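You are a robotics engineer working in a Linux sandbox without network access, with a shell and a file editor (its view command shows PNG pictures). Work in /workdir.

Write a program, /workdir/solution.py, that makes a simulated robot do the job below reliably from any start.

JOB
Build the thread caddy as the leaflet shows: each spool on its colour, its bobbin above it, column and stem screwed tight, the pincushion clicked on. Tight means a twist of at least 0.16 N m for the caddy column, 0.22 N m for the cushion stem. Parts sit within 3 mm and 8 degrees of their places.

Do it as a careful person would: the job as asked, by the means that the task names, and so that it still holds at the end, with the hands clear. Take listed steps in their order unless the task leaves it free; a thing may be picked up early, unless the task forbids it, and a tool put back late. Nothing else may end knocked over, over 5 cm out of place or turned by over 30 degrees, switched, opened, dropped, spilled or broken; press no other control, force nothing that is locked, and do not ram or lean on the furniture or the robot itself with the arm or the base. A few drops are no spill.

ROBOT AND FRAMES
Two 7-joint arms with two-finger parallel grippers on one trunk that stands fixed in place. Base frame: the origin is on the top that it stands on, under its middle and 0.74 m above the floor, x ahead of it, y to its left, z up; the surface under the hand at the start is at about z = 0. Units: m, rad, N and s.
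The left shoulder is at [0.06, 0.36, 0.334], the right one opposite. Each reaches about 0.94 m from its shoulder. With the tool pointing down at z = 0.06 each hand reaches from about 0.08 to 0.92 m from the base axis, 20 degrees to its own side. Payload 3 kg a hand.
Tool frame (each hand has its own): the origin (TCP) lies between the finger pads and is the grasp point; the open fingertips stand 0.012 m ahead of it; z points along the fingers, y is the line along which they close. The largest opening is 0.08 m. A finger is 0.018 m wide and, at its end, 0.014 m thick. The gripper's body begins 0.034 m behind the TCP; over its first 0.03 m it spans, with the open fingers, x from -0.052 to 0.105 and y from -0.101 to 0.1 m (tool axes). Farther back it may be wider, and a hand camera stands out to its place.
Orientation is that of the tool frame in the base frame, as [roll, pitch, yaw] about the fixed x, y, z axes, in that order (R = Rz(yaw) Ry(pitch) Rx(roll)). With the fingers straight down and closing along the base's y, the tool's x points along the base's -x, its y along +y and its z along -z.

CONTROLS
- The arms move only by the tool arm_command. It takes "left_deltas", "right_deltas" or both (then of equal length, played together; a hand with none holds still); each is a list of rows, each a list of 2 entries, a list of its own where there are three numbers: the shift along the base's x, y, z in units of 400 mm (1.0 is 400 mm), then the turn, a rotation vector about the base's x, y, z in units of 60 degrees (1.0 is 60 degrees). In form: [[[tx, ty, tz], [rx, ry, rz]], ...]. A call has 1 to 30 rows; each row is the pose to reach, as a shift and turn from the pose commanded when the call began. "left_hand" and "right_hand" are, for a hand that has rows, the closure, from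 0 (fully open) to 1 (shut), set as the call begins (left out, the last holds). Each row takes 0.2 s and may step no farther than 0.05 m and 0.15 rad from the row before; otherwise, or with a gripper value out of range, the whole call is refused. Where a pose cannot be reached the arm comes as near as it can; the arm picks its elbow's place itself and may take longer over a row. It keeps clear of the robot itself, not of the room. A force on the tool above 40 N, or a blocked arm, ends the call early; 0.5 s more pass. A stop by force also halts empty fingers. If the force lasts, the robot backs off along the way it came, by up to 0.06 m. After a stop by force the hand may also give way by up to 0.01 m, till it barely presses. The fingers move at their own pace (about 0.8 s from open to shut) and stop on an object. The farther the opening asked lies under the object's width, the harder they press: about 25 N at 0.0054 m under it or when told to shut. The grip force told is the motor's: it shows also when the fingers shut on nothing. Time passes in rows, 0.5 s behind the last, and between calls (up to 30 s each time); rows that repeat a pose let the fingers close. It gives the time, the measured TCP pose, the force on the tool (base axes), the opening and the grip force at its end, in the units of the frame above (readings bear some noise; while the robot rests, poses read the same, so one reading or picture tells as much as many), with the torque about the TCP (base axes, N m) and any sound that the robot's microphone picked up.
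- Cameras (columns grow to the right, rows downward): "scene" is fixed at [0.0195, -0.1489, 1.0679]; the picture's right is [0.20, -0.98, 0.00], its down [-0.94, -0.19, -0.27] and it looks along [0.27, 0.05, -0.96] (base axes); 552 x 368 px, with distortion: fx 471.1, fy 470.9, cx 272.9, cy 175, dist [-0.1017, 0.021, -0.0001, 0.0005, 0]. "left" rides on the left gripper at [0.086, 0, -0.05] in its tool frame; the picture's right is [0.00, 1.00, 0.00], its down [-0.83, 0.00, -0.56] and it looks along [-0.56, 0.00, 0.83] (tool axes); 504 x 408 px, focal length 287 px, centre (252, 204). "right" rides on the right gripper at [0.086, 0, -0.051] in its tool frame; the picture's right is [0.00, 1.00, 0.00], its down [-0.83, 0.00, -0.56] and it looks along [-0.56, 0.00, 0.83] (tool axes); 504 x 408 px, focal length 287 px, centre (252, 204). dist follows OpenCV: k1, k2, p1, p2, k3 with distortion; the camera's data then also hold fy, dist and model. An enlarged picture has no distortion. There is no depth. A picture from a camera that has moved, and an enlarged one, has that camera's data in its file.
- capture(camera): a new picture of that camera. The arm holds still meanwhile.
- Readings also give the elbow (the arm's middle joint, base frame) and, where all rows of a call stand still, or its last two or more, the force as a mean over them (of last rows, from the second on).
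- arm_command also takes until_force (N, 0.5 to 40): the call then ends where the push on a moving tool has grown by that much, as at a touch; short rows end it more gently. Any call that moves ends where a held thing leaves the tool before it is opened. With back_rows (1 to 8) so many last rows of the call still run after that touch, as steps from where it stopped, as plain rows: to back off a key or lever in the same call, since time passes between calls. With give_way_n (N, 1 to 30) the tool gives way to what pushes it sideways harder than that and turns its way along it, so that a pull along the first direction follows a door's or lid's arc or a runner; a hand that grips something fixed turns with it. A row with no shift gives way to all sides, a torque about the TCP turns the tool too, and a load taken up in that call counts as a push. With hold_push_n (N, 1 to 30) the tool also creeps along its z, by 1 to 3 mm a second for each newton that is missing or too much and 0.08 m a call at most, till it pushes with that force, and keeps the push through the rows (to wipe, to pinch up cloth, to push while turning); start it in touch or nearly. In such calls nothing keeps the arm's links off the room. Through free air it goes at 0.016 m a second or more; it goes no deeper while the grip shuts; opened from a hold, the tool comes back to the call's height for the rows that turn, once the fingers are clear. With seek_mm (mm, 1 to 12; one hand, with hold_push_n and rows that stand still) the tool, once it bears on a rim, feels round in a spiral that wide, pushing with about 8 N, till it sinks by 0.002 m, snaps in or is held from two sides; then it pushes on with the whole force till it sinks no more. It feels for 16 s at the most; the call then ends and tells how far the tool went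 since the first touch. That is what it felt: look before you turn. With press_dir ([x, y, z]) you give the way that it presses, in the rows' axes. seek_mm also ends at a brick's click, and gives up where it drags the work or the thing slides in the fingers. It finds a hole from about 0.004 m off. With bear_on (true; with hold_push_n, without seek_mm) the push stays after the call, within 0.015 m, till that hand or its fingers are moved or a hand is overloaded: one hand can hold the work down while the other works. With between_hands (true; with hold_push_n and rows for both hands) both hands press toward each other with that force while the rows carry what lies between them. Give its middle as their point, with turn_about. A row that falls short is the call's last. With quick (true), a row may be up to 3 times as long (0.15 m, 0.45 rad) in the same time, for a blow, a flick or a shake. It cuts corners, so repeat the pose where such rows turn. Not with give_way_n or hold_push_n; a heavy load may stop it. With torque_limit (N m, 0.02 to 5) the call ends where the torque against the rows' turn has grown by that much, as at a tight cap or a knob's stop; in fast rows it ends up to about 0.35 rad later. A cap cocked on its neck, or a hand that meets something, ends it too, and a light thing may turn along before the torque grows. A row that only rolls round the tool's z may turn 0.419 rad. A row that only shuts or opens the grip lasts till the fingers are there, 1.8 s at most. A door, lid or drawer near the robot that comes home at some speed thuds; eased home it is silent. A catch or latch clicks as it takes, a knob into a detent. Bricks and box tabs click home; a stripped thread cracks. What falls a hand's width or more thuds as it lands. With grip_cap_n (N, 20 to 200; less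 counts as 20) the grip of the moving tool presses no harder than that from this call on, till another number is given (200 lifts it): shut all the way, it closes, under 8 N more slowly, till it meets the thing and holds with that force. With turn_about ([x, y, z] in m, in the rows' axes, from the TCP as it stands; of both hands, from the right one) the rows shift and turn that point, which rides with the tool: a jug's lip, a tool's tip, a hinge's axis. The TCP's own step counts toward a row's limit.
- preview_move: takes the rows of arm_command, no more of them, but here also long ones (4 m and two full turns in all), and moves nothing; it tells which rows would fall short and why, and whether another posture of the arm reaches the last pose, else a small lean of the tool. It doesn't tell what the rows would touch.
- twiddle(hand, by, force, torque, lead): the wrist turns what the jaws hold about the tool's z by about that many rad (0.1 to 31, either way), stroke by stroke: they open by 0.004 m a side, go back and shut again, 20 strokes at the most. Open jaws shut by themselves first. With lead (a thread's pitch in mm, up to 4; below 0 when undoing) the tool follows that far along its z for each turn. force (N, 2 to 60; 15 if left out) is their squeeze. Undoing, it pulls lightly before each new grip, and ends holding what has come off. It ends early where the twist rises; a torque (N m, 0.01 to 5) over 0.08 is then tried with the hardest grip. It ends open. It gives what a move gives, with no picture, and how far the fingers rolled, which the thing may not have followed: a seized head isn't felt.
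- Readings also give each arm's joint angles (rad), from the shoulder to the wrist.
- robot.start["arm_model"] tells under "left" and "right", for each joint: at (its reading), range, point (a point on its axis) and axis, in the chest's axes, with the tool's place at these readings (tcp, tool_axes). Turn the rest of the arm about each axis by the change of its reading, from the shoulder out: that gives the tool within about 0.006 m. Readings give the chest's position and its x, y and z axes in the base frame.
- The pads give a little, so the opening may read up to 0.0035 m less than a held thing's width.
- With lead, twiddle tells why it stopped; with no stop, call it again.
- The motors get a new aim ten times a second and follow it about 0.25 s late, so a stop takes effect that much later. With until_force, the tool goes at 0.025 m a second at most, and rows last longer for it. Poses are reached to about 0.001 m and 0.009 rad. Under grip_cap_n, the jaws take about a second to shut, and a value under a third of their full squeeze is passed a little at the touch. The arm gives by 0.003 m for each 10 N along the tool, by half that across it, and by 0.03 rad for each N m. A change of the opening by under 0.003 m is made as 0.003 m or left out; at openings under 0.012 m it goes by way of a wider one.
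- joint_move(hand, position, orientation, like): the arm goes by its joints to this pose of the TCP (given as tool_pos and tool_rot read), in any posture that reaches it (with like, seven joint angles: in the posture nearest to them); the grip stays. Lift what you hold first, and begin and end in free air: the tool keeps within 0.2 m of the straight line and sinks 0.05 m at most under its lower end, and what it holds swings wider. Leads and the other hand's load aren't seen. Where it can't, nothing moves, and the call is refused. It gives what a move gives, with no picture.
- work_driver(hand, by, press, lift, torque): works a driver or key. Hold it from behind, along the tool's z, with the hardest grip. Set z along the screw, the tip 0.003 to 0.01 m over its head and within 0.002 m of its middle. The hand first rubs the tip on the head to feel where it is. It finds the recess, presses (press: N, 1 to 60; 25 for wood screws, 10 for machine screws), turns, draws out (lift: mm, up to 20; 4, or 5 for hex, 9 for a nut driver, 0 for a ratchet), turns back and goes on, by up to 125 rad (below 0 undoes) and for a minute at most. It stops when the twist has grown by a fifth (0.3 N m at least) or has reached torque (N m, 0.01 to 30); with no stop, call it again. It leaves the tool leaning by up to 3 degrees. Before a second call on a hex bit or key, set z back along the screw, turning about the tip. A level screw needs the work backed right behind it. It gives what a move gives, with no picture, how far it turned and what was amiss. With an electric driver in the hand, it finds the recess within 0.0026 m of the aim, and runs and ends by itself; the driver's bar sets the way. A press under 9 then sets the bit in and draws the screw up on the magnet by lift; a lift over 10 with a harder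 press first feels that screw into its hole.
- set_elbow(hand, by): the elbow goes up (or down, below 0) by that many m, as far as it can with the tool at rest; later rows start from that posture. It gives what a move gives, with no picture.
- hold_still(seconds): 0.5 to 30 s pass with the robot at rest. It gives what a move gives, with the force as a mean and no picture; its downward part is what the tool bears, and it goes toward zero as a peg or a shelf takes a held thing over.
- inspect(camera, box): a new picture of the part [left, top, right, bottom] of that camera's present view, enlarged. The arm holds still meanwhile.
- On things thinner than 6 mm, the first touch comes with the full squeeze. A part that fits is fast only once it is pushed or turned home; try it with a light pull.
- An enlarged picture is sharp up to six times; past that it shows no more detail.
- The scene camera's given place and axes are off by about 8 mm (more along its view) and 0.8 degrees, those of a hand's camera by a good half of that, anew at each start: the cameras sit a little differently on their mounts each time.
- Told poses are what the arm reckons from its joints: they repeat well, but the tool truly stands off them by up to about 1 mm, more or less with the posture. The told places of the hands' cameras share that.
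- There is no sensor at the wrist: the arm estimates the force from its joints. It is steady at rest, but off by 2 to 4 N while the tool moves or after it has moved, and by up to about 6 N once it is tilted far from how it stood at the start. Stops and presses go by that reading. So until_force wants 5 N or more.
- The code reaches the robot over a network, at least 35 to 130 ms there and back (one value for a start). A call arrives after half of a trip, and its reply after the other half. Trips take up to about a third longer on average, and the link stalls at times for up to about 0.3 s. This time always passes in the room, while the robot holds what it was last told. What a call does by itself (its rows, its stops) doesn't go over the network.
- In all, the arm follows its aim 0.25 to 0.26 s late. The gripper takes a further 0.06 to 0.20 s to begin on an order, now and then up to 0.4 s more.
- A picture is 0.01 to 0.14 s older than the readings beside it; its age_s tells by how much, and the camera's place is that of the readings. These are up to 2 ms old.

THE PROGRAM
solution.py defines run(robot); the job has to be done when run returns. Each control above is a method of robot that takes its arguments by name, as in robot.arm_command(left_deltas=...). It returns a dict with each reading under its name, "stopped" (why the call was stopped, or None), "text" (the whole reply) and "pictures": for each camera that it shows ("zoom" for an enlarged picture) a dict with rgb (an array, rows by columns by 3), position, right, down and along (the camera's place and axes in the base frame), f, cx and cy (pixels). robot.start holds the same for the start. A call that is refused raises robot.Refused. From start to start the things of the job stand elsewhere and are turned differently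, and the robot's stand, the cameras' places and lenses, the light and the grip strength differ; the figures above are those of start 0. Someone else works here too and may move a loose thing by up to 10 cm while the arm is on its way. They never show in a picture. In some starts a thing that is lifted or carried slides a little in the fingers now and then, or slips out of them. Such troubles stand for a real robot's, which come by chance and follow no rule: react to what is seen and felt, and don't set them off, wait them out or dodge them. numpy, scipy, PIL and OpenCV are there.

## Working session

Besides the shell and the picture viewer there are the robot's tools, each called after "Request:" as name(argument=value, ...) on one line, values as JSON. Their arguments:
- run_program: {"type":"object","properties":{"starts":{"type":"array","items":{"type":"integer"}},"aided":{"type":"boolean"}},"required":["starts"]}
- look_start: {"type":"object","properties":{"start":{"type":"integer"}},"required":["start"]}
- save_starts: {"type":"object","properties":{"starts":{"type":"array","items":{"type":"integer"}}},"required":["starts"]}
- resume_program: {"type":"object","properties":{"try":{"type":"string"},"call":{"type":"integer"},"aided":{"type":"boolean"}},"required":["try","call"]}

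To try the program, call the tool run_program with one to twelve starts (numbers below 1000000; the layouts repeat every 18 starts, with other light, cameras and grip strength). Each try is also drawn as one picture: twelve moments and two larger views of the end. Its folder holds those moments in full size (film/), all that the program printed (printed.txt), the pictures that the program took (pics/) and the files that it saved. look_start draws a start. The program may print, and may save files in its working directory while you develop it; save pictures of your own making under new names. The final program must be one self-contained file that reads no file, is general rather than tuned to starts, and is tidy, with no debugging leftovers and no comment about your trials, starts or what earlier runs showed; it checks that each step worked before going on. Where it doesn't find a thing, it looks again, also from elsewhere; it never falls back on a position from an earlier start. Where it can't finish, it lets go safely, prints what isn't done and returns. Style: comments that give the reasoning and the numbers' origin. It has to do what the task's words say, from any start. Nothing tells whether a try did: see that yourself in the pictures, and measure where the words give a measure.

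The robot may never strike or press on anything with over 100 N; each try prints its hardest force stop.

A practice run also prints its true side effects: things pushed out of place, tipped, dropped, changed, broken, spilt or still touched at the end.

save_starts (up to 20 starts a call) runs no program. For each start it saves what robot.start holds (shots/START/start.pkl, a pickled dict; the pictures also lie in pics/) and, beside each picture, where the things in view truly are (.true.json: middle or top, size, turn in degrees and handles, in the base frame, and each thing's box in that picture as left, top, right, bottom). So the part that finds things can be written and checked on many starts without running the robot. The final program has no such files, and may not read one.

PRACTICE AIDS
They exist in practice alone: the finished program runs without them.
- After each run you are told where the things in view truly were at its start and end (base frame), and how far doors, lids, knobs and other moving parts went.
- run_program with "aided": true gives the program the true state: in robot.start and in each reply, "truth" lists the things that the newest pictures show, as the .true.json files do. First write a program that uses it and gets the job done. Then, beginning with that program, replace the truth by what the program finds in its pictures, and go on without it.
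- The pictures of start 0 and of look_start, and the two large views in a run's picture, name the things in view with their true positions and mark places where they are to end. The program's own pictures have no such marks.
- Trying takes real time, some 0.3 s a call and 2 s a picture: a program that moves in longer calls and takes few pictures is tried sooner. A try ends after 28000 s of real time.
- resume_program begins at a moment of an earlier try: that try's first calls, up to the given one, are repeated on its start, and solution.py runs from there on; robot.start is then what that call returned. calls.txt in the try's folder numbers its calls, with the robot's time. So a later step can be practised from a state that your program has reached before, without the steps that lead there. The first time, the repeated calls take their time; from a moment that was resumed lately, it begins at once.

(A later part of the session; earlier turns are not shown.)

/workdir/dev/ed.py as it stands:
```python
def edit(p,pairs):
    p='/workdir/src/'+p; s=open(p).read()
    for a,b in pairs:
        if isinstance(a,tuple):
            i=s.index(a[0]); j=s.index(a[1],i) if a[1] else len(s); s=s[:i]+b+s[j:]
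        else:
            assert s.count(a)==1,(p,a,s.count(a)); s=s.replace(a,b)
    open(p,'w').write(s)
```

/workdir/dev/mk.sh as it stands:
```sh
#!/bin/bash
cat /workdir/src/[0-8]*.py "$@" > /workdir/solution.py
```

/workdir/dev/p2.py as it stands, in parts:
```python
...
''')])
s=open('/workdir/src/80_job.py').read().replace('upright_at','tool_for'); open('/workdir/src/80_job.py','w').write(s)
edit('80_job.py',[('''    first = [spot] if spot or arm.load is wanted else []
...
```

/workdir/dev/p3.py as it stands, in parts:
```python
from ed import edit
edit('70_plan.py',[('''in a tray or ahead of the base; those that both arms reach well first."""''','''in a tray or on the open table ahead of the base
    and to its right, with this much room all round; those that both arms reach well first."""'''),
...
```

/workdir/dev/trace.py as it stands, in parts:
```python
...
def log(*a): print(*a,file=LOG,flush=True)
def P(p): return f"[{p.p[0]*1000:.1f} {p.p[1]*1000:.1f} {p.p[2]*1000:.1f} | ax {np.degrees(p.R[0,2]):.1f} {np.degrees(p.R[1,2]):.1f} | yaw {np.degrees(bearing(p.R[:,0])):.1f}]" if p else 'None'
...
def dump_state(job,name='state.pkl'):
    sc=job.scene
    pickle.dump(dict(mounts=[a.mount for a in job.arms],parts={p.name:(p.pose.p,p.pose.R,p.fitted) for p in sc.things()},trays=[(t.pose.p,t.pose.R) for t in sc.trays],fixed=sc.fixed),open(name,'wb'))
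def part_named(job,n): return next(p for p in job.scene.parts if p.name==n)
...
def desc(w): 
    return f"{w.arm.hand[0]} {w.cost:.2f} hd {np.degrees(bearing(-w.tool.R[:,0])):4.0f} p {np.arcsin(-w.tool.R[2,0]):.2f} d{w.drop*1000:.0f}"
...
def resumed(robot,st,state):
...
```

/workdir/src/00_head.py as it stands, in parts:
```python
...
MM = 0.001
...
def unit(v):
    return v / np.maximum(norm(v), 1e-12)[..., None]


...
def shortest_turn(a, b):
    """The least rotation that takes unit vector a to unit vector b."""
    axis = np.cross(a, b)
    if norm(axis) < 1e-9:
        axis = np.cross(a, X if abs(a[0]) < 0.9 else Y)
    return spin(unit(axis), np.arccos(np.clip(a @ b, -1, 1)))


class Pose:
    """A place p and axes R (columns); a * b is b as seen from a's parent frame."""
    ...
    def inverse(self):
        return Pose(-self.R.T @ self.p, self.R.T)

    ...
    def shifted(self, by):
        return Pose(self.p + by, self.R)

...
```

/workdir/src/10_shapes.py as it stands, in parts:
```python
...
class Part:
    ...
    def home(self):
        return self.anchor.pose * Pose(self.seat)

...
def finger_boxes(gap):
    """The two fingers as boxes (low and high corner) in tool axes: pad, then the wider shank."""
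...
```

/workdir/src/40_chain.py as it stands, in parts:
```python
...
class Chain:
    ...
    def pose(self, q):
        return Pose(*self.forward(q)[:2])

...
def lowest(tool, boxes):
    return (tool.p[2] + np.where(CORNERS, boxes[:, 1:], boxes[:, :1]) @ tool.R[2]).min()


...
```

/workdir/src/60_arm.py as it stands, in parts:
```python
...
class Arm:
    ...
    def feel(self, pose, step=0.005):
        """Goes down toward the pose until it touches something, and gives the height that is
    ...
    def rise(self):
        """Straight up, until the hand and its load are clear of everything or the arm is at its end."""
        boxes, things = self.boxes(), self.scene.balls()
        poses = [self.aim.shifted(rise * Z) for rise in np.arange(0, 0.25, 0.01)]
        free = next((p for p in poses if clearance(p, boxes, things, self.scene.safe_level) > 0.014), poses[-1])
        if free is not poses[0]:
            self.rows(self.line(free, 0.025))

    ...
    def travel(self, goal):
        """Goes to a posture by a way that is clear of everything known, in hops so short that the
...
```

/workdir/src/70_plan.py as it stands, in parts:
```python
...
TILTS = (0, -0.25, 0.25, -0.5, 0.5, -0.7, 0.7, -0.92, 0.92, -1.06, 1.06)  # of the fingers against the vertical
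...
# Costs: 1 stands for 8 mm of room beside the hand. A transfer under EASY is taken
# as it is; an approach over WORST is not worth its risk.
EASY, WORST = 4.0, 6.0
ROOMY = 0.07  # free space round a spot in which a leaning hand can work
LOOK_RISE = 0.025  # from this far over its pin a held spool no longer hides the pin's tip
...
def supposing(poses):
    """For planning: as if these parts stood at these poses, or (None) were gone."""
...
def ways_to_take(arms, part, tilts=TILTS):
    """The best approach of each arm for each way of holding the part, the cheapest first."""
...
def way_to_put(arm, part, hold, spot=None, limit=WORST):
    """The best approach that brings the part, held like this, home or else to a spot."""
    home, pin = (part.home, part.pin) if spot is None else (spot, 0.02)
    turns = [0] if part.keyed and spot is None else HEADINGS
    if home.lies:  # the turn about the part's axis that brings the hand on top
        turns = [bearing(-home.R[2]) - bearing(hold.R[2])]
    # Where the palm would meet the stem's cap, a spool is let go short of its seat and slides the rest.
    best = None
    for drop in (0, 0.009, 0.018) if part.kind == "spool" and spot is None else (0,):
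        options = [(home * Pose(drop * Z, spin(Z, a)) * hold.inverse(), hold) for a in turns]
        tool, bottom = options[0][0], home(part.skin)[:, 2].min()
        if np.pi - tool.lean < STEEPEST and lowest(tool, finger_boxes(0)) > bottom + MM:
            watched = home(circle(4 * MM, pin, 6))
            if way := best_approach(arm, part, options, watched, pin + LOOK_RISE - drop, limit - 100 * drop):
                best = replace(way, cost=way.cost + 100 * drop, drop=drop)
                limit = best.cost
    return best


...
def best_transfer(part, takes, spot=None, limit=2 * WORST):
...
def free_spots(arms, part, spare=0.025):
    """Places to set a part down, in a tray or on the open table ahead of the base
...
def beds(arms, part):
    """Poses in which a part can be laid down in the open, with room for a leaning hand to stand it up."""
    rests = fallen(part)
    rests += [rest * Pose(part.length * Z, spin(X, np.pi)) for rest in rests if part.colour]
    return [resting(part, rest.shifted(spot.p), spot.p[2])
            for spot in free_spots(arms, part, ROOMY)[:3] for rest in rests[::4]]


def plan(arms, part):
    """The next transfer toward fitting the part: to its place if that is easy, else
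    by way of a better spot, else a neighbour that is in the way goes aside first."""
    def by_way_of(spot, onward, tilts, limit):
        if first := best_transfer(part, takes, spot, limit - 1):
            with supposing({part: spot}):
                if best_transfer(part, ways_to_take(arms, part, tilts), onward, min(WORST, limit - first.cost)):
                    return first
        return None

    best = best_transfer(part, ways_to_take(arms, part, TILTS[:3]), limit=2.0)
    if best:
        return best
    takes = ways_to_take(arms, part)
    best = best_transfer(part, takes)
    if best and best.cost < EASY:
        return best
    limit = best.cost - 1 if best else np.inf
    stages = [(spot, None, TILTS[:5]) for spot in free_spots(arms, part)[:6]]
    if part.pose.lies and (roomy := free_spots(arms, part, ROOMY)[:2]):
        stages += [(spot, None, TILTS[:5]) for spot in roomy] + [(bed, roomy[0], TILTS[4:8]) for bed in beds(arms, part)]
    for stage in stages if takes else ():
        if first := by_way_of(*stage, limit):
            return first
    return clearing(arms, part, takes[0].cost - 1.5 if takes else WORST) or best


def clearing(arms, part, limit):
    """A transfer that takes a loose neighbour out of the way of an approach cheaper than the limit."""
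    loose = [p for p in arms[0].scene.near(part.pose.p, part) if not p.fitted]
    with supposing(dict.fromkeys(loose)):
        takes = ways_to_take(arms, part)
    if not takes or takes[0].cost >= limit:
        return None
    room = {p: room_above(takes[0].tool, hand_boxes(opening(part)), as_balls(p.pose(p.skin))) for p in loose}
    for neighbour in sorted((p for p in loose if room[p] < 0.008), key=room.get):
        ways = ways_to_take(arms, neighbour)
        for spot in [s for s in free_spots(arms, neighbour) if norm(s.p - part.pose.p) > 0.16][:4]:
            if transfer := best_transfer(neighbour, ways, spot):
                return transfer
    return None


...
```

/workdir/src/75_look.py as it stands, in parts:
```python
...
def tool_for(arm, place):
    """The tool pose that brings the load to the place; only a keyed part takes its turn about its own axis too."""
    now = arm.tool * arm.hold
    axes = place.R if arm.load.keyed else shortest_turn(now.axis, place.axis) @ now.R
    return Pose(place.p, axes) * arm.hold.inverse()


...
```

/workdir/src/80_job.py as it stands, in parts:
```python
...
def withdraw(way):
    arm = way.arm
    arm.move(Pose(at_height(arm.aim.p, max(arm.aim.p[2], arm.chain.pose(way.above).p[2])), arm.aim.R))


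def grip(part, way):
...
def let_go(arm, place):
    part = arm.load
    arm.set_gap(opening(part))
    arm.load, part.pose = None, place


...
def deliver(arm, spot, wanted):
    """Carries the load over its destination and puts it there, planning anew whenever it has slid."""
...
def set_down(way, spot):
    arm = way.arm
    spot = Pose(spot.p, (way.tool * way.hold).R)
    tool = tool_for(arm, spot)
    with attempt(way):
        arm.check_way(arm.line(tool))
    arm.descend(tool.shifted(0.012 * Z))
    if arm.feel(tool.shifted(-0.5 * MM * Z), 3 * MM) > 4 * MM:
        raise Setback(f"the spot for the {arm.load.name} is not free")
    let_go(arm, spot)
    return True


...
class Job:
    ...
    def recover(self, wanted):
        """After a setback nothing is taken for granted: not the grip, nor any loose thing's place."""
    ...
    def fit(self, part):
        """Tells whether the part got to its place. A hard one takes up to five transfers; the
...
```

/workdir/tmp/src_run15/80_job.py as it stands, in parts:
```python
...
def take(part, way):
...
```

```bash
cd /workdir/dev; cat ../tmp/o1.txt ../tmp/o2.txt | wc -l;  cat ../tmp/o1.txt ../tmp/o2.txt | grep "START\|FAIL\|LOOP\|LAID\|Error\|line" | sed 's/ d0//g; s/ hd *-*[0-9]* p//g' | cut -c1-330
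```

```text
129
START 0
column        [0.36 0.17] brg   40 |  r 2.08 -0.25 > r 0.74 -0.25 to [ 0.5  -0.28] LAID |  r 1.29 -0.70 > r 1.60 0.87 3.6s
green spool   [0.28 0.02] brg  150 |  r 4.95 -0.25 > r 0.74 -0.25 to [ 0.54 -0.28] LAID |  r 1.28 -0.70 > r 1.66 0.87 5.8s
orange spool  [0.33 0.03] brg  160 |  r 0.81 0.00 > r 0.40 0.00 to [ 0.54 -0.28] LAID |  r 1.73 -0.92 > r 1.66 0.65 to [0.33 0.07] |  l 0.33 0.00 > l 0.82 0.00 12.4s
red spool     [ 0.25 -0.31] brg  120 FAIL 4.7s
teal bobbin   [0.24 0.13] brg   80 | blue spool r 0.30 0.00 > r 0.44 0.00 to [ 0.36 -0.07] FAIL 27.3s
green bobbin  [ 0.24 -0.38] brg  170 | tier r 0.55 0.00 > r 0.20 0.00 to [ 0.56 -0.28] FAIL 23.9s
yellow bobbin [ 0.07 -0.5 ] brg  120 FAIL 11.1s
orange bobbin [ 0.31 -0.37] brg  150 FAIL 18.1s
red bobbin    [0.17 0.1 ] brg  170 | pink bobbin r 1.17 0.00 > r 1.74 0.00 to [ 0.36 -0.07] FAIL 29.0s
stem          [ 0.4 -0.3] brg -120 |  r 1.35 0.00 > r 0.40 0.00 to [ 0.52 -0.28] LAID |  r 1.73 -0.92 > r 0.78 0.51 6.9s
pink spool    [0.24 0.1 ] brg  140 |  r 1.56 0.00 > r 0.40 -0.00 to [ 0.54 -0.28] LAID |  r 1.28 -0.70 > r 1.75 0.87 8.1s
blue spool    [0.32 0.07] brg  160 |  r 0.30 0.00 > r 0.40 0.00 to [ 0.54 -0.28] LAID |  r 0.40 0.00 > r 0.40 0.00 to [ 0.54 -0.28] LAID |  r 0.40 0.00 > r 0.40 0.00 to [ 0.54 -0.28] LAID |  r 0.40 0.00 > r 0.40 0.00 to [ 0.54 -0.28] LAID |  r 0.40 0.00 > r 0.40 0.00 to [ 0.54 -0.28] LAID |  r 0.40 0.00 > r 0.40 0.00 to [ 0.54 -
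pink bobbin   [0.21 0.17] brg   90 FAIL 28.8s
purple bobbin [0.2  0.02] brg  130 FAIL 20.4s
blue bobbin   [ 0.26 -0.4 ] brg  160 FAIL 25.9s
START 1
column        [0.47 0.43] brg  -20 |  l 5.86 0.00 > l 0.92 0.00 to [0.62 0.05] LAID |  l 1.74 -0.50 > l 2.09 1.07 3.4s
teal spool    [ 0.36 -0.07] brg  160 |  l 3.42 0.25 > l 1.17 0.25 to [ 0.57 -0.02] LAID |  r 1.82 0.50 > r 2.44 -1.07 26.5s
orange spool  [0.47 0.26] brg  120 |  l 2.23 -0.50 > l 0.76 -0.50 to [ 0.57 -0.04] LAID |  l 0.76 0.50 > l 2.26 -1.07 12.6s
red spool     [ 0.35 -0.06] brg   20 |  r 1.38 0.00 > r 0.23 0.00 to [ 0.59 -0.03] LAID |  r 1.18 0.50 > r 2.64 -1.07 11.3s
teal bobbin   [0.3  0.46] brg   90 FAIL 19.8s
green bobbin  [ 0.26 -0.14] brg  110 | blue bobbin l 1.08 0.00 > l 0.41 0.00 to [0.46 0.  ] FAIL 38.5s
yellow bobbin [ 0.19 -0.23] brg    0 FAIL 17.4s
orange bobbin [ 0.29 -0.1 ] brg   90 FAIL 21.1s
red bobbin    [0.31 0.28] brg  160 | pink spool r 0.20 0.00 > r 0.28 0.00 to [0.46 0.05] FAIL 20.6s
stem          [ 0.4  -0.09] brg   90 |  r 0.20 0.00 > r 0.33 0.00 to [ 0.55 -0.05] LAID |  r 1.03 0.50 > r 1.53 -0.93 7.5s
pink spool    [0.35 0.32] brg   50 |  r 0.80 0.00 > r 0.23 0.00 to [ 0.59 -0.03] LAID |  l 1.28 -0.70 > l 2.01 0.87 9.5s
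blue spool    [0.34 0.34] brg  110 |  r 0.39 0.00 > r 0.23 0.00 to [ 0.59 -0.03] LAID |  r 1.00 0.50 > r 2.72 -1.07 11.4s
pink bobbin   [0.29 0.42] brg   40 FAIL 20.8s
purple bobbin [0.28 0.32] brg   20 FAIL 25.2s
blue bobbin   [ 0.25 -0.16] brg   70 FAIL 28.9s
START 2
column        [0.42 0.37] brg  140 |  l 3.90 -0.25 > l 1.08 -0.25 to [ 0.55 -0.1 ] LAID |  r 1.50 -0.70 > r 1.58 0.87 4.5s
teal spool    [ 0.38 -0.19] brg   50 | red spool l 0.20 0.00 > l 0.26 0.00 to [ 0.47 -0.02] | tier l 0.20 0.00 > l 0.20 0.00 to [ 0.61 -0.1 ] |  r 0.93 0.00 > r 0.30 0.00 to [ 0.65 -0.27] LAID |  r 0.88 0.50 > r 2.17 -1.07 29.8s
green spool   [0.37 0.21] brg  150 |  r 0.84 0.00 > r 0.30 0.00 to [ 0.62 -0.12] LAID |  r 1.19 -0.70 > r 1.67 0.87 10.0s
yellow spool  [0.34 0.35] brg  160 |  r 3.07 0.00 > r 0.72 0.00 to [ 0.59 -0.1 ] LAID |  r 1.50 -0.70 > r 1.94 0.87 7.1s
orange spool  [0.39 0.21] brg   70 | pink spool r 0.20 0.00 > r 0.30 0.00 to [ 0.47 -0.02] |  r 0.35 0.00 > r 0.30 0.00 to [ 0.62 -0.12] LAID |  r 0.20 0.00 > r 0.20 -0.00 to [ 0.59 -0.14] LAID |  r 0.20 0.00 > r 0.30 0.00 to [ 0.62 -0.12] LAID |  r 0.20 0.00 > r 0.20 -0.00 to [ 0.59 -0.14] LAID |  r 0.20 0.00 > r 0.30 0.00 to [
red spool     [ 0.36 -0.16] brg  160 |  r 0.72 0.00 > r 0.72 0.00 to [ 0.59 -0.1 ] LAID |  r 1.23 0.50 > r 1.96 -1.07 to [ 0.61 -0.1 ] |  r 0.54 0.25 > r 1.26 0.25 14.4s
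teal bobbin   [0.24 0.35] brg  150 FAIL 17.7s
green bobbin  [ 0.26 -0.14] brg   40 FAIL 22.6s
yellow bobbin [ 0.16 -0.36] brg  170 FAIL 2.1s
orange bobbin [ 0.35 -0.25] brg   40 FAIL 23.2s
red bobbin    [0.25 0.27] brg   40 | pink spool r 0.20 0.00 > r 0.30 0.00 to [ 0.47 -0.02] FAIL 25.1s
stem          [ 0.43 -0.1 ] brg  100 |  r 0.32 0.00 > r 0.74 0.00 to [ 0.57 -0.1 ] LAID |  r 1.21 0.50 > r 1.53 -0.93 7.7s
purple spool  [0.32 0.35] brg    0 |  r 0.83 0.00 > r 0.20 0.00 to [ 0.59 -0.14] LAID |  l 0.96 -0.50 > l 2.22 1.07 31.3s
pink bobbin   [0.31 0.34] brg  170 FAIL 29.1s
purple bobbin [0.25 0.18] brg  130 FAIL 26.1s
blue bobbin   [ 0.3  -0.26] brg  100 FAIL 32.9s
START 3
column        [0.48 0.39] brg  -40 | yellow spool l 0.63 -0.25 > l 0.63 -0.25 to [0.45 0.03] |  l 2.81 -0.25 > l 1.01 -0.25 to [ 0.51 -0.08] LAID |  r 1.82 -0.70 > r 1.58 0.87 8.3s
teal spool    [ 0.3  -0.14] brg   40 | tier l 0.20 0.00 > l 0.20 0.00 to [ 0.57 -0.08] |  l 0.95 -0.25 > l 0.55 -0.25 to [ 0.53 -0.27] LAID |  r 1.27 0.50 > r 2.15 -1.07 18.4s
orange spool  [0.45 0.26] brg  130 |  r 1.69 -0.50 > r 0.98 -0.50 to [ 0.56 -0.05] LAID |  r 0.44 0.00 > r 0.24 0.00 to [ 0.57 -0.01] LAID |  l 1.51 0.50 > l 2.26 -1.07 16.0s
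red spool     [ 0.3  -0.12] brg  120 |  l 0.94 0.00 > l 1.02 0.00 to [ 0.57 -0.06] LAID |  r 1.27 0.50 > r 2.54 -1.07 9.6s
START 6
column        [0.39 0.46] brg  -30 | cushion l 1.66 -0.25 > l 0.53 -0.25 to [ 0.54 -0.01] |  l 1.83 -0.25 > l 0.65 -0.25 to [ 0.48 -0.14] LAID |  r 1.07 -0.70 > r 1.58 0.87 6.6s
teal spool    [ 0.3  -0.07] brg  110 | stem r 0.20 0.00 > r 0.20 0.00 to [ 0.54 -0.01] |  l 0.83 -0.25 > l 1.06 -0.25 to [ 0.51 -0.14] LAID |  r 1.66 -0.92 > r 1.89 0.65 13.7s
green spool   [0.32 0.3 ] brg   40 |  r 3.07 0.00 > r 0.31 0.00 to [ 0.51 -0.01] LAID |  r 1.20 -0.70 > r 1.69 0.87 9.1s
orange spool  [0.39 0.32] brg   30 |  r 1.68 -0.25 > r 0.65 -0.25 to [ 0.51 -0.01] LAID |  r 1.66 -0.92 > r 1.03 0.65 to [ 0.54 -0.01] |  r 0.20 0.00 > r 0.82 0.00 11.0s
teal bobbin   [0.25 0.48] brg  120 | blue spool r 0.39 0.00 > r 0.20 0.00 to [ 0.49 -0.01] FAIL 47.0s
green bobbin  [ 0.22 -0.19] brg  170 FAIL 20.1s
yellow bobbin [ 0.19 -0.32] brg   60 FAIL 12.5s
orange bobbin [ 0.22 -0.07] brg  160 FAIL 21.7s
red bobbin    [0.23 0.35] brg   80 FAIL 1.5s
purple spool  [0.25 0.38] brg  130 |  r 5.61 0.25 > r 0.65 0.25 to [ 0.51 -0.01] LAID |  r 1.66 -0.92 > r 1.66 0.65 8.8s
blue spool    [0.3  0.37] brg  170 |  r 0.22 0.00 > r 0.31 0.00 to [ 0.51 -0.01] LAID |  r 0.31 0.00 > r 0.31 0.00 to [ 0.51 -0.01] LAID |  r 0.31 0.00 > r 0.31 0.00 to [ 0.51 -0.01] LAID |  r 0.31 0.00 > r 0.31 0.00 to [ 0.51 -0.01] LAID |  r 0.31 0.00 > r 0.31 0.00 to [ 0.51 -0.01] LAID |  r 0.31 0.00 > r 0.31 0.00 to [ 0.51 -
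pink bobbin   [0.22 0.43] brg   70 FAIL 19.4s
purple bobbin [0.2  0.29] brg  110 FAIL 1.7s
blue bobbin   [ 0.21 -0.16] brg   30 FAIL 23.1s
START 7
column        [0.32 0.58] brg   30 |  l 2.05 -0.25 > l 0.53 -0.25 to [0.5  0.02] LAID |  l 1.08 -0.70 > l 1.65 0.87 4.5s
teal spool    [0.31 0.1 ] brg   10 |  r 2.08 0.00 > r 0.20 -0.00 to [0.53 0.02] LAID |  l 1.54 -0.92 > l 0.98 0.65 to [0.51 0.01] |  r 0.20 0.00 > r 1.25 0.00 12.9s
orange spool  [0.33 0.44] brg  110 |  r 1.97 0.25 > r 0.53 0.25 to [0.53 0.02] LAID |  l 0.77 0.50 > l 2.25 -1.07 10.3s
teal bobbin   [0.17 0.59] brg  140 FAIL 29.5s
green bobbin  [0.13 0.13] brg   50 FAIL 26.6s
yellow bobbin [ 0.13 -0.15] brg   70 FAIL 28.2s
orange bobbin [0.2  0.08] brg  140 FAIL 28.0s
red bobbin    [0.16 0.46] brg   70 | pink spool r 2.72 0.70 > r 1.06 0.70 to [0.51 0.01] | purple spool l 1.23 -0.50 > l 0.92 -0.50 to [0.5 0.1] | blue spool l 0.95 -0.50 > l 0.77 -0.50 to [ 0.56 -0.03] | pink bobbin l 1.86 -0.70 > l 1.78 -0.70 to [0.55 0.06] FAIL 24.2s
pink spool    [0.22 0.48] brg   60 |  l 5.06 -0.25 > l 0.55 -0.25 to [0.53 0.02] LAID |  l 0.77 0.50 > l 3.03 -1.07 9.7s
pink bobbin   [0.18 0.55] brg   70 FAIL 28.6s
purple bobbin [0.17 0.41] brg    0 FAIL 1.6s
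blue bobbin   [ 0.28 -0.01] brg  130 FAIL 32.9s
START 8
column        [0.42 0.43] brg   20 |  l 2.68 0.00 > l 0.37 0.00 to [0.57 0.01] LAID |  l 0.39 0.00 > l 1.14 0.00 to [0.51 0.05] LAID |  l 1.44 -0.70 > l 1.60 0.87 7.8s
teal spool    [ 0.31 -0.02] brg   80 | stem r 0.20 0.00 > r 0.20 0.00 to [ 0.52 -0.01] |  r 2.45 0.00 > r 0.46 0.00 to [ 0.53 -0.14] LAID |  r 1.52 -0.92 > r 1.26 0.65 12.0s
green spool   [0.32 0.27] brg    0 |  r 4.33 -0.50 > r 1.18 -0.50 to [ 0.53 -0.03] LAID |  l 1.16 -0.70 > l 1.75 0.87 8.0s
orange spool  [0.4  0.28] brg  150 |  l 1.21 -0.25 > l 0.82 -0.25 to [ 0.53 -0.03] LAID |  l 0.91 0.50 > l 2.24 -1.07 9.9s
red spool     [ 0.26 -0.09] brg    0 |  l 1.99 -0.50 > l 1.06 -0.50 to [ 0.53 -0.03] LAID |  r 0.72 0.00 > r 0.20 0.00 to [0.56 0.02] LAID |  r 0.36 0.00 > r 0.24 0.00 to [ 0.56 -0.03] LAID |  r 0.24 0.00 > r 0.45 0.00 to [0.51 0.02] LAID |  r 0.45 0.00 > r 0.45 0.00 to [0.51 0.02] LAID |  r 0.45 0.00 > r 0.45 0.00 to [0.51 0.02
teal bobbin   [0.23 0.44] brg   80 FAIL 13.1s
green bobbin  [ 0.2  -0.02] brg  120 FAIL 13.5s
yellow bobbin [ 0.22 -0.25] brg  150 | tier l 0.20 0.00 > l 0.20 0.00 to [ 0.56 -0.05] FAIL 20.8s
orange bobbin [ 0.28 -0.14] brg   60 | tier l 0.20 0.00 > l 0.20 0.00 to [ 0.56 -0.05] | blue bobbin l 0.33 0.00 > l 0.35 0.00 to [0.43 0.04] FAIL 50.5s
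red bobbin    [0.26 0.26] brg   20 FAIL 15.4s
pink spool    [0.29 0.34] brg   70 |  r 1.30 0.00 > r 0.22 0.00 to [0.57 0.01] LAID |  r 0.99 0.50 > r 2.22 -1.07 12.5s
blue spool    [0.31 0.36] brg  110 |  r 0.44 0.00 > r 0.24 0.00 to [ 0.51 -0.03] LAID |  r 1.22 0.50 > r 2.72 -1.07 11.9s
pink bobbin   [0.24 0.37] brg   30 FAIL 18.6s
purple bobbin [0.24 0.36] brg  120 FAIL 18.2s
blue bobbin   [ 0.25 -0.11] brg  110 FAIL 24.3s
START 10
column        [0.41 0.53] brg   50 |  l 2.05 -0.25 > l 0.55 -0.25 to [ 0.5  -0.02] LAID |  l 1.08 -0.70 > l 1.59 0.87 5.1s
teal spool    [0.34 0.01] brg  160 |  l 0.60 0.00 > l 0.20 0.00 to [ 0.54 -0.02] LAID |  r 1.53 -0.92 > r 1.81 0.65 9.3s
green spool   [0.38 0.38] brg  150 |  l 2.73 -0.25 > l 0.55 -0.25 to [ 0.54 -0.02] LAID |  r 1.08 -0.70 > r 1.71 0.87 9.3s
orange spool  [0.42 0.4 ] brg  130 |  l 1.54 0.00 > l 0.20 0.00 to [ 0.54 -0.02] LAID |  l 0.78 0.50 > l 2.34 -1.07 9.9s
red spool     [0.28 0.02] brg   10 |  r 0.71 0.00 > r 0.20 -0.00 to [ 0.54 -0.02] LAID |  l 0.20 0.00 > l 0.20 0.00 to [ 0.54 -0.02] LAID |  l 0.20 0.00 > l 0.20 0.00 to [ 0.54 -0.02] LAID |  l 0.20 0.00 > l 0.20 0.00 to [ 0.54 -0.02] LAID |  l 0.20 0.00 > l 0.20 0.00 to [ 0.54 -0.02] LAID |  l 0.20 0.00 > l 0.20 0.00 to [ 0.54 
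teal bobbin   [0.23 0.58] brg   90 FAIL 27.7s
```

```bash
cd /workdir/dev; pkill -f s13.py; cat > p4.py <<'E'
from ed import edit
edit('70_plan.py',[(('def plan(','def clearing'),'''def plan(arms, part):
    """The next transfer toward fitting the part: to its place if that is easy, else
    by way of a better spot, else a neighbour that is in the way goes aside first."""
    best = best_transfer(part, ways_to_take(arms, part, TILTS[:3]), limit=2.0)
    if best:
        return best
    takes = ways_to_take(arms, part)
    best = best_transfer(part, takes)
    if best and best.cost < (RIGHTING if part.pose.lies else EASY):
        return best
    first = righting(arms, part, takes) if part.pose.lies else relay(arms, part, takes, best.cost - 1 if best else np.inf)
    return first or clearing(arms, part, takes[0].cost - 1.5 if takes else WORST) or best


def relay(arms, part, takes, limit):
    """A transfer to a spot from which the part gets home, if both together cost less than the limit."""
    for spot in free_spots(arms, part)[:6]:
        if first := best_transfer(part, takes, spot, limit - 1):
            with supposing({part: spot}):
                if best_transfer(part, ways_to_take(arms, part, TILTS[:5]), limit=min(WORST, limit - first.cost)):
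                    return first
    return None


def righting(arms, part, takes):
    """A transfer that stands a fallen part up, or else lays it where that can be done."""
    def stand_up(ways, limit):
        return next(filter(None, (best_transfer(part, ways, spot, limit) for spot in spots)), None)

    spots = (free_spots(arms, part, ROOMY) or free_spots(arms, part))[:3]
    if transfer := stand_up(takes, RIGHTING):
        return transfer
    for bed in beds(arms, part):
        if transfer := best_transfer(part, takes, bed):
            with supposing({part: bed}):
                if stand_up(ways_to_take(arms, part, TILTS[4:8]), EASY):
                    return transfer
    return stand_up(takes, 2 * WORST)


'''),
('''# as it is; an approach over WORST is not worth its risk.
EASY, WORST = 4.0, 6.0
''','''# as it is, or under RIGHTING if the hand has to tilt by a right angle to stand the part up.
# An approach over WORST is not worth its risk.
EASY, RIGHTING, WORST = 4.0, 5.5, 6.0
'''),
('''    # Where the palm would meet the stem's cap, a spool is let go short of its seat and slides the rest.
    best = None
    for drop in (0, 0.009, 0.018) if part.kind == "spool" and spot is None else (0,):
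''','''    # Where the palm would meet the stem's cap, a spool is let go short of its seat and
    # slides the rest. So is a bobbin if the fingertips reach past its underside.
    best, drops = None, (0, 0.009, 0.018) if part.kind == "spool" and spot is None else (0,)
    if part.kind == "bobbin" and not home.lies:
        drops = (np.clip(2 * MM - lowest(hold.inverse(), finger_boxes(0)), 0, 0.011),)
    for drop in drops:
''')])
edit('80_job.py',[('''    tool = tool_for(arm, spot)
''','''    tool = tool_for(arm, spot).shifted(way.drop * Z)
''')])
E
python3 p4.py
export OMP_NUM_THREADS=1; (KINDS="spool column stem bobbin" timeout 540 python3 s13.py 0 1 2 3 4 5 > ../tmp/o1.txt 2>&1 &) ; KINDS="spool column stem bobbin" timeout 540 python3 s13.py 6 7 8 10 11 14 > ../tmp/o2.txt 2>&1; sleep 5; cat ../tmp/o1.txt ../tmp/o2.txt | wc -l;  cat ../tmp/o1.txt ../tmp/o2.txt | grep "START\|FAIL\|LOOP\|LAID.*LAID\|Error\|line" | sed 's/ d0//g; s/ hd *-*[0-9]* p//g' | cut -c1-330; grep bobbin ../tmp/o1.txt | head -8 | cut -c1-300
```

```text
76
START 0
red spool     [ 0.25 -0.31] brg  120 FAIL 5.0s
red bobbin    [0.17 0.1 ] brg  170 | pink bobbin r 1.17 0.00 > r 1.74 0.00 to [ 0.36 -0.07] FAIL 33.2s
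purple bobbin [0.2  0.02] brg  130 FAIL 23.5s
START 1
START 2
START 6
red bobbin    [0.23 0.35] brg   80 FAIL 1.6s
purple bobbin [0.2  0.29] brg  110 FAIL 2.1s
START 7
green bobbin  [0.13 0.13] brg   50 FAIL 31.0s
yellow bobbin [ 0.13 -0.15] brg   70 FAIL 29.8s
red bobbin    [0.16 0.46] brg   70 | pink spool r 2.72 0.70 > r 1.06 0.70 to [0.51 0.01] | purple spool l 1.23 -0.50 > l 0.92 -0.50 to [0.5 0.1] | blue spool l 0.95 -0.50 > l 0.77 -0.50 to [ 0.56 -0.03] | pink bobbin l 1.86 -0.70 > l 1.78 -0.70 to [0.55 0.06] FAIL 25.1s
teal bobbin   [0.24 0.13] brg   80 | blue spool r 0.30 hd   30 p 0.00 d0 > r 0.44 hd -131 p 0.00 d0 to [ 0.36 -0.07] |  r 5.41 hd -100 p 0.50 d0 > r 5.45 hd   45 p -1.07 d10 31.7s
green bobbin  [ 0.24 -0.38] brg  170 | tier r 0.55 hd  -60 p 0.00 d0 > r 0.20 hd  -75 p 0.00 d0 to [ 0.56 -0.28] |  r 3.55 hd  -10 p -0.70 d0 > r 3.69 hd -165 p 0.87 d5 27.5s
yellow bobbin [ 0.07 -0.5 ] brg  120 |  r 2.88 hd  -60 p -0.92 d0 > r 3.47 hd -175 p 0.65 d5 14.6s
orange bobbin [ 0.31 -0.37] brg  150 |  l 2.52 hd  150 p -0.50 d0 > l 5.46 hd  125 p 1.07 d4 22.3s
red bobbin    [0.17 0.1 ] brg  170 | pink bobbin r 1.17 hd -170 p 0.00 d0 > r 1.74 hd -130 p 0.00 d0 to [ 0.36 -0.07] FAIL 33.2s
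pink bobbin   [0.21 0.17] brg   90 |  l 2.47 hd  -90 p -0.70 d0 > l 4.04 hd -155 p 0.87 d5 35.9s
purple bobbin [0.2  0.02] brg  130 FAIL 23.5s
blue bobbin   [ 0.26 -0.4 ] brg  160 |  r 2.33 hd  -20 p -0.92 d0 > r 4.52 hd  -35 p 0.65 d5 30.2s
```

```bash
cd /workdir/dev; pkill -f s13.py; cat > p5.py <<'E'
from ed import edit
edit('70_plan.py',[(('''    # Where the palm would meet''','''    for drop in drops'''),'''    # Where the palm would meet the stem's cap, a spool is let go short of its seat and slides
    # the rest. So is a bobbin, if the fingertips reach past it or the hand would meet the table.
    best, drops = None, (0, 0.009, 0.018) if part.kind == "spool" and spot is None else (0,)
    if part.kind == "bobbin" and not home.lies:
        least = np.clip(2 * MM - lowest(hold.inverse(), finger_boxes(0)), 0, 0.011)
        drops = (least, 0.015) if spot else (least,)
'''),('''TILTS[4:8]), EASY)''','''TILTS[4:8]), RIGHTING - 0.5)''')])
E
python3 p5.py
cat > e14.py <<'E'


def run(robot):
    job=resumed(robot,22,'/workdir/runs/022_start22/state.pkl')
    sc=job.scene
    # stand the stem up, then topple a spool and fit it, then put a bobbin on its edge and fit it
    stem=part_named(job,'stem'); log('==== ','stem')
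    try:
        for _ in range(3):
            if not stem.pose.lies: break
            T=righting(job.arms,stem,ways_to_take(job.arms,stem)) or clearing(job.arms,stem,WORST)
            log('  PLAN',T and (T.part.name,desc(T.take),desc(T.put),P(T.spot)))
            grip(T.part,T.take); withdraw(T.take); deliver(T.take.arm,T.spot,None)
    except Setback as e: print('stem',e); job.recover(part_named(job,'red spool'))
    for name,t0,tilt in (('red spool',0,.9),('green spool',0,.8),('red bobbin',-.5,1.1)):
        part=part_named(job,name); log('==== ','drop',name); print(name,'calls',NCALL[0]); dump_state(job,name+'.pkl')
        try:
            way=(ways_to_take(job.arms,part,(t0,)) or ways_to_take(job.arms,part))[0]; arm=way.arm
            grip(part,way); withdraw(way)
            for b in beds(job.arms,part)[3:]:
                if 'spool' in name: b=Pose(b.p+.012*Z,shortest_turn(b.axis,unit(b.axis+.8*Z))@b.R)
                else: b=Pose(b.p+.004*Z,shortest_turn(b.axis,unit(b.axis+.2*Z))@b.R)
                if w:=way_to_put(arm,part,arm.hold,b,12):
                    arm.travel(w.above); arm.feel(w.tool); let_go(arm,b); arm.rise(); break
            else: print('no bed')
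        except Setback as e: print(name,e)
        if not job.holder: part.pose=None
        job.recover(part)
        print(name,job.fit(part))
    dump_state(job)
E
cd ..; dev/mk.sh dev/trace.py dev/e14.py; python3 -c "import solution"; sed -n 191,195p runs/022_start22/calls.txt; cd dev; export OMP_NUM_THREADS=1; (KINDS="bobbin" timeout 900 python3 s13.py 0 7 > ../tmp/o1.txt 2>&1 &)
```

```text
191 342.3 s joint_move
192 344.0 s joint_move
193 344.0 s inspect
194 347.3 s hold_still
195 349.9 s joint_move
```

Request:
resume_program(try="022_start22", call=193, aided=true)

```text
start 22: the program crashed; ended at 1096 s after 402 calls; force stops 0; side effects: none; picture: runs/023_start22/film.png
truly, at the start (base frame, m): caddy tier middle [0.385, -0.035, 0.043], turned -84.0 degrees; silk spool middle [0.282, 0.074, 0.029], turned -84.0 degrees; silk bobbin middle [0.194, 0.485, 0.01], turned -88.0 degrees; silk spool middle [0.37, 0.441, 0.029], turned -88.0 degrees; silk bobbin middle [0.281, 0.024, 0.01], turned 1.0 degrees; silk spool middle [0.291, 0.592, 0.029], turned -88.0 degrees; silk spool middle [0.296, 0.436, 0.029], turned -88.0 degrees; silk bobbin middle [0.24, 0.007, 0.01], turned 5.0 degrees; silk spool middle [0.341, 0.083, 0.029], turned -84.0 degrees; silk bobbin middle [0.191, 0.592, 0.01], turned -88.0 degrees; silk spool middle [0.293, 0.514, 0.029], turned -88.0 degrees; silk spool middle [0.24, 0.562, 0.029], turned -88.0 degrees; silk bobbin middle [0.242, 0.413, 0.01], turned 52.0 degrees; silk spool middle [0.243, 0.467, 0.029], turned -88.0 degrees; silk bobbin middle [0.187, 0.538, 0.01], turned -88.0 degrees; caddy column middle [0.369, 0.596, 0.065], turned -88.0 degrees
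truly, at the end (base frame, m): caddy tier middle [0.331, -0.043, 0.043], turned -81.0 degrees; silk spool middle [0.2, 0.247, 0.047], turned 147.0 degrees; silk bobbin middle [0.194, 0.485, 0.01], turned -88.0 degrees; silk spool middle [0.37, 0.441, 0.029], turned -88.0 degrees; silk bobbin middle [0.282, 0.024, 0.01], turned 1.0 degrees; silk spool middle [0.291, 0.592, 0.029], turned -88.0 degrees; silk bobbin middle [0.04, -0.13, 0.006], turned -48.0 degrees; silk spool middle [0.291, 0.287, 0.047], turned 1.0 degrees; silk bobbin middle [0.24, 0.007, 0.01], turned 5.0 degrees; silk spool middle [0.342, 0.082, 0.029], turned -84.0 degrees; silk bobbin middle [0.191, 0.592, 0.01], turned -88.0 degrees; silk spool middle [0.293, 0.514, 0.029], turned -88.0 degrees; silk bobbin middle [0.239, -0.041, 0.01], turned -84.0 degrees; silk spool middle [0.24, 0.562, 0.029], turned -88.0 degrees; silk bobbin middle [0.242, 0.413, 0.01], turned 52.0 degrees; silk spool middle [0.243, 0.467, 0.029], turned -88.0 degrees
red spool calls 27
red spool: the left hand met something on its way down
red spool True
green spool calls 267
green spool True
red bobbin calls 402
Traceback (most recent call last):
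  File "solution.py", line 2106, in run
    way=(ways_to_take(job.arms,part,(t0,)) or ways_to_take(job.arms,part))[0]; arm=way.arm
        ~~~~~~~~~~~~~~~~~~~~~~~~~~~~~~~~~~~~~~~~~~~~~~~~~~~~~~~~~~~~~~~~~~^^^
IndexError: list index out of range
```

```bash
cd /workdir; grep -v "joint  ->\|^     [a-z]\|shot .* f 287\|arm_c  ->" runs/023_start22/log.txt | cut -c1-190 | head -150; cat tmp/o1.txt | sed 's/ hd *-*[0-9]* p//g' | cut -c1-250
```

```text
====  stem
  PLAN ('stem', 'r 2.50 hd  137 p -0.50 d0', 'r 1.57 hd  180 p 0.93 d0', '[570.4 15.5 0.0 | ax 0.0 0.0 | yaw 0.0]')
  c4 t352 r arm_c {'right_hand': 0.275} -> [ 246.3 -791.1  712.3] gap 57.6 F[0.3 1.2 0.3] g0  
  shot 0 f 851
  LOCATE 0.59 stem [423.2 93.4 17.8 | ax -41.8 38.3 | yaw 137.5]
  c9 t363 r arm_c {'until_force': 7} -> [366.6 145.8  77.6] gap 57.6 F[-0.3  0.7  1.4] g0  
  FEEL left 0.2
  shot 1 f 471
  LOCATE 0.67 stem [423.3 93.1 17.6 | ax -41.8 38.4 | yaw 137.4]
  c15 t368 r arm_c {'until_force': 7} -> [366.4 145.2  27.8] gap 57.6 F[-0.2  0.2  1.1] g0  
  FEEL left -0.6
  c16 t370 r arm_c {'right_hand': 1.0} -> [366.7 145.3  28.2] gap 46.4 F[-0.4 -0.2  1.5] g38  
  shot 2 f 384
  HOLD 0.72 [62.83 0.12 46.55 | sw -53.5 side -0.0]
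  DEST [570.4 15.5 0.0 | ax 0.0 0.0 | yaw 0.0] r 1.58 hd -180 p 0.93 d0
  shot 3 f 385
  HOLD 0.66 [62.23 0.23 48.22 | sw -51.5 side 0.2]
  c24 t386 r arm_c {'until_force': 7} -> [569.2  16.   90.6] gap 46.4 F[ 0.6 -0.9 -0.2] g38  
  FEEL left -0.1
  c25 t388 r arm_c {'until_force': 7} -> [569.8  15.9  79. ] gap 46.4 F[ 1.  -1.2  3.1] g38  
  FEEL left 0.8
  c26 t389 r arm_c {'right_hand': 0.275} -> [569.8  15.8  77.7] gap 57.6 F[ 1.1 -0.7  0.6] g0  
====  drop red spool
  c28 t392 r arm_c {'right_hand': 0.5125} -> [569.3  15.3 233.3] gap 38.5 F[ 1.4 -0.7 -0.8] g0  
  shot 4 f 1166
  LOCATE 0.77 red spool [305.8 71.4 3.8 | ax 0.0 0.0 | yaw 1.2]
  c34 t402 r arm_c {'until_force': 7} -> [305.9  71.4  79.2] gap 38.5 F[1.2 0.7 1.1] g0  
  FEEL left 0.4
  shot 5 f 597
  LOCATE 0.85 red spool [305.7 71.1 4.1 | ax 0.0 0.0 | yaw 1.2]
  c37 t405 r arm_c {'until_force': 7} -> [305.6  71.5  49.5] gap 38.5 F[ 1.2 -0.1  1. ] g0  
  FEEL left 0.4
  c38 t406 r arm_c {'right_hand': 1.0} -> [305.6  71.5  49.5] gap 27.7 F[ 0.9 -0.2  1.3] g38  
  c43 t418 r arm_c {'until_force': 7} -> [563.6 143.1  81.1] gap 0.0 F[0.5 0.6 1. ] g30  stopped in row 25 (right hand): the held thing left the tool; the commanded pose is now the measured 
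  c44 t419 r arm_c {'until_force': 7} -> [563.8 142.7  54.3] gap 0.0 F[ 1.1 -0.2  1.1] g30  
  FEEL left -0.5
  c45 t421 r arm_c {'right_hand': 0.5125} -> [563.7 142.6  54.1] gap 38.9 F[ 1.2 -0.2  0.9] g0  
  RECOVER
  c47 t424 l hold_ {'seconds': 1.0} -> [246.8 790.9 712.7] gap 59.8 F[-0.7 -1.6  0.4] g0  
  shot 14 f 1183
  NOT ON PIN 0.07
  shot 15 f 1137
  RECOGNISE spool [575.01 114.99  14.5 ] lean 90 -> (array([576.75, 117.78,  14.81]), 'lean 90 brg 145', '0.85') last 0.85 2.0s
  MISSING []
====  red spool
  wall 569 cpu 19
  PLAN red spool ('red spool', 'r 1.35 hd  -35 p 0.25 d0', 'r 2.72 hd   20 p 0.25 d0', '[578.8 158.6 14.5 | ax -53.8 -19.6 | yaw 20.0]') 6.3s
  c84 t500 r arm_c {'right_hand': 0.5125} -> [623.2 114.3 163.9] gap 38.9 F[-0.5 -0.6 -0.5] g0  
  shot 16 f 848
  LOCATE 0.82 red spool [597.3 103.3 14.6 | ax -46.7 33.1 | yaw 158.0]
  c89 t514 r arm_c {'until_force': 7} -> [576.8 117.1  53.6] gap 38.9 F[ 0.4 -0.6 -0.5] g0  
  FEEL left -0.3
  shot 17 f 500
  LOCATE 0.81 red spool [597.3 103.3 14.7 | ax -46.7 33.2 | yaw 158.0]
  c92 t517 r arm_c {'until_force': 7} -> [576.6 117.2  16.7] gap 38.9 F[-1.2  0.3  0.3] g0  
  FEEL left -0.3
  c93 t518 r arm_c {'right_hand': 1.0} -> [576.6 117.2  17.2] gap 27.7 F[-0.9  0.1 -0.6] g38  
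  shot 18 f 427
  HOLD 0.89 [-23.83 0.08 8.61 | sw 75.6 side 0.1]
  DEST [578.8 158.6 14.5 | ax -53.8 -19.6 | yaw 20.0] r 2.50 hd   20 p 0.25 d0
  shot 19 f 427
  HOLD 0.82 [-23.70 -0.14 9.01 | sw 75.6 side 0.1]
  c101 t531 r arm_c {'until_force': 7} -> [555.2 150.2  28.8] gap 27.7 F[-0.6  0.6  0.2] g38  
  FEEL left -0.5
  c102 t533 r arm_c {'until_force': 7} -> [555.2 150.1  16.8] gap 27.7 F[-0.7  0.4  2.4] g37  
  FEEL left -0.0
  c103 t534 r arm_c {'right_hand': 0.5125} -> [555.3 150.1  15.7] gap 38.9 F[0.2 0.5 1.5] g0  
  PLAN red spool ('red spool', 'l 3.46 hd -160 p -0.92 d0', 'l 1.52 hd  140 p 0.65 d0', '[555.3 150.1 0.0 | ax 0.0 0.0 | yaw 0.0]') 3.9s
  c107 t546 l arm_c {'left_hand': 0.5125} -> [246.1 790.7 712.4] gap 38.5 F[ 0.9 -1.7  1.2] g0  
  shot 20 f 1130
  LOCATE 0.64 red spool [580.4 153.6 14.8 | ax -53.9 -19.4 | yaw 109.8]
  c113 t558 l arm_c {'until_force': 7} -> [538.3 138.4  53.6] gap 38.5 F[ 1.  -4.2 -1.2] g0  
  FEEL left -0.5
  shot 21 f 548
  LOCATE 0.70 red spool [580.8 154.0 14.7 | ax -53.9 -19.5 | yaw 109.9]
     TEXT the left forearm leant on something, up to 22 N
     TEXT the left forearm leant on something, up to 21 N
  c117 t561 l arm_c {'until_force': 7} -> [539.2 139.1  47.5] gap 38.5 F[ 0.1 -3.  -1.8] g0  stopped in row 2 (left hand): the arm was blocked (forearm on something outside); the commanded p
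     TEXT the left forearm leant on something, up to 41 N hardest press of base, trunk or arm so far: 40 N
  FEEL left 29.8
  SETBACK in advance : the left hand met something on its way down (last agreement 0.70)
  RECOVER
  c118 t562 l hold_ {'seconds': 1.0} -> [539.3 139.   47.5] gap 38.5 F[ 0.  -3.  -1.7] g0  
     TEXT the left forearm leant on something, up to 11 N hardest press of base, trunk or arm so far: 40 N
     TEXT the left forearm leant on something, up to 12 N hardest press of base, trunk or arm so far: 40 N
     TEXT hardest press of base, trunk or arm so far: 40 N
     TEXT hardest press of base, trunk or arm so far: 40 N
     TEXT hardest press of base, trunk or arm so far: 40 N
     TEXT hardest press of base, trunk or arm so far: 40 N
     TEXT hardest press of base, trunk or arm so far: 40 N
     TEXT hardest press of base, trunk or arm so far: 40 N
     TEXT hardest press of base, trunk or arm so far: 40 N
     TEXT hardest press of base, trunk or arm so far: 40 N
     TEXT hardest press of base, trunk or arm so far: 40 N
     TEXT hardest press of base, trunk or arm so far: 40 N
     TEXT hardest press of base, trunk or arm so far: 40 N
     TEXT hardest press of base, trunk or arm so far: 40 N
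     TEXT hardest press of base, trunk or arm so far: 40 N
     TEXT hardest press of base, trunk or arm so far: 40 N
     TEXT hardest press of base, trunk or arm so far: 40 N
     TEXT hardest press of base, trunk or arm so far: 40 N
     TEXT hardest press of base, trunk or arm so far: 40 N
     TEXT hardest press of base, trunk or arm so far: 40 N
     TEXT hardest press of base, trunk or arm so far: 40 N
     TEXT hardest press of base, trunk or arm so far: 40 N
     TEXT hardest press of base, trunk or arm so far: 40 N
     TEXT hardest press of base, trunk or arm so far: 40 N
     TEXT hardest press of base, trunk or arm so far: 40 N
     TEXT hardest press of base, trunk or arm so far: 40 N
     TEXT hardest press of base, trunk or arm so far: 40 N
  shot 30 f 848
  RECOGNISE column [427.7  552.67  15.5 ] lean 90 -> None last 0.42 1.9s
     TEXT hardest press of base, trunk or arm so far: 40 N
  shot 31 f 682
  RECOGNISE column [434.11 527.78  15.5 ] lean 90 -> None last 0.57 1.6s
     TEXT hardest press of base, trunk or arm so far: 40 N
     TEXT hardest press of base, trunk or arm so far: 40 N
     TEXT hardest press of base, trunk or arm so far: 40 N
     TEXT hardest press of base, trunk or arm so far: 40 N
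     TEXT hardest press of base, trunk or arm so far: 40 N
     TEXT hardest press of base, trunk or arm so far: 40 N
     TEXT hardest press of base, trunk or arm so far: 40 N
     TEXT hardest press of base, trunk or arm so far: 40 N
     TEXT hardest press of base, trunk or arm so far: 40 N
     TEXT hardest press of base, trunk or arm so far: 40 N
     TEXT hardest press of base, trunk or arm so far: 40 N
     TEXT hardest press of base, trunk or arm so far: 40 N
     TEXT hardest press of base, trunk or arm so far: 40 N
     TEXT hardest press of base, trunk or arm so far: 40 N
     TEXT hardest press of base, trunk or arm so far: 40 N
     TEXT hardest press of base, trunk or arm so far: 40 N
     TEXT hardest press of base, trunk or arm so far: 40 N
     TEXT hardest press of base, trunk or arm so far: 40 N
     TEXT hardest press of base, trunk or arm so far: 40 N
     TEXT hardest press of base, trunk or arm so far: 40 N
     TEXT hardest press of base, trunk or arm so far: 40 N
     TEXT hardest press of base, trunk or arm so far: 40 N
     TEXT hardest press of base, trunk or arm so far: 40 N
     TEXT hardest press of base, trunk or arm so far: 40 N
  shot 38 f 681
  RECOGNISE column [442.57 526.84  15.5 ] lean 90 -> (array([442.62, 526.78,  14.6 ]), 'lean 90 brg -80', '0.53') last 0.53 1.8s
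  MISSING []
  PLAN red spool ('red spool', 'r 4.24 hd   20 p 0.50 d0', 'r 3.69 hd -180 p -1.07 d0', '[555.4 149.5 0.0 | ax 0.0 0.0 | yaw 0.0]') 9.1s
     TEXT hardest press of base, trunk or arm so far: 40 N
     TEXT hardest press of base, trunk or arm so far: 40 N
     TEXT hardest press of base, trunk or arm so far: 40 N
  c190 t707 r arm_c {'right_hand': 0.5125} -> [ 246.9 -791.2  712.6] gap 38.9 F[ 0.1 -0.1 -0.4] g0  
     TEXT hardest press of base, trunk or arm so far: 40 N
     TEXT hardest press of base, trunk or arm so far: 40 N
     TEXT hardest press of base, trunk or arm so far: 40 N
START 0
teal bobbin   [0.24 0.13] brg   80 | blue spool r 0.30 0.00 d0 > r 0.44 0.00 d0 to [ 0.36 -0.07] |  r 5.41 0.50 d0 > r 5.45 -1.07 d10 33.5s
green bobbin  [ 0.24 -0.38] brg  170 | tier r 0.55 0.00 d0 > r 0.20 0.00 d0 to [ 0.56 -0.28] |  r 3.55 -0.70 d0 > r 3.69 0.87 d5 28.7s
yellow bobbin [ 0.07 -0.5 ] brg  120 |  r 2.88 -0.92 d0 > r 3.47 0.65 d5 15.0s
orange bobbin [ 0.31 -0.37] brg  150 |  l 2.52 -0.50 d0 > l 5.46 1.07 d4 23.1s
red bobbin    [0.17 0.1 ] brg  170 | pink bobbin r 1.17 0.00 d0 > r 1.74 0.00 d0 to [ 0.36 -0.07] FAIL 34.7s
pink bobbin   [0.21 0.17] brg   90 |  l 2.47 -0.70 d0 > l 4.04 0.87 d5 38.8s
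purple bobbin [0.2  0.02] brg  130 FAIL 27.2s
blue bobbin   [ 0.26 -0.4 ] brg  160 |  r 2.33 -0.92 d0 > r 4.52 0.65 d5 32.4s
START 7
teal bobbin   [0.17 0.59] brg  140 |  l 3.09 -0.70 d0 > l 5.90 0.87 d5 39.1s
green bobbin  [0.13 0.13] brg   50 FAIL 35.7s
yellow bobbin [ 0.13 -0.15] brg   70 FAIL 37.0s
orange bobbin [0.2  0.08] brg  140 |  l 2.37 -0.70 d0 > l 3.72 0.87 d5 37.2s
red bobbin    [0.16 0.46] brg   70 | pink spool r 2.72 0.70 d0 > r 1.06 0.70 d0 to [0.51 0.01] | purple spool l 1.23 -0.50 d0 > l 0.92 -0.50 d0 to [0.5 0.1] | blue spool l 0.95 -0.50 d0 > l 0.77 -0.50 d0 to [ 0.56 -0.03] | pink bobbin l 1.86 -0.70 d0
pink bobbin   [0.18 0.55] brg   70 |  l 1.95 -0.70 d0 > l 3.95 0.87 d5 39.3s
purple bobbin [0.17 0.41] brg    0 FAIL 1.9s
blue bobbin   [ 0.28 -0.01] brg  130 FAIL 45.8s
```

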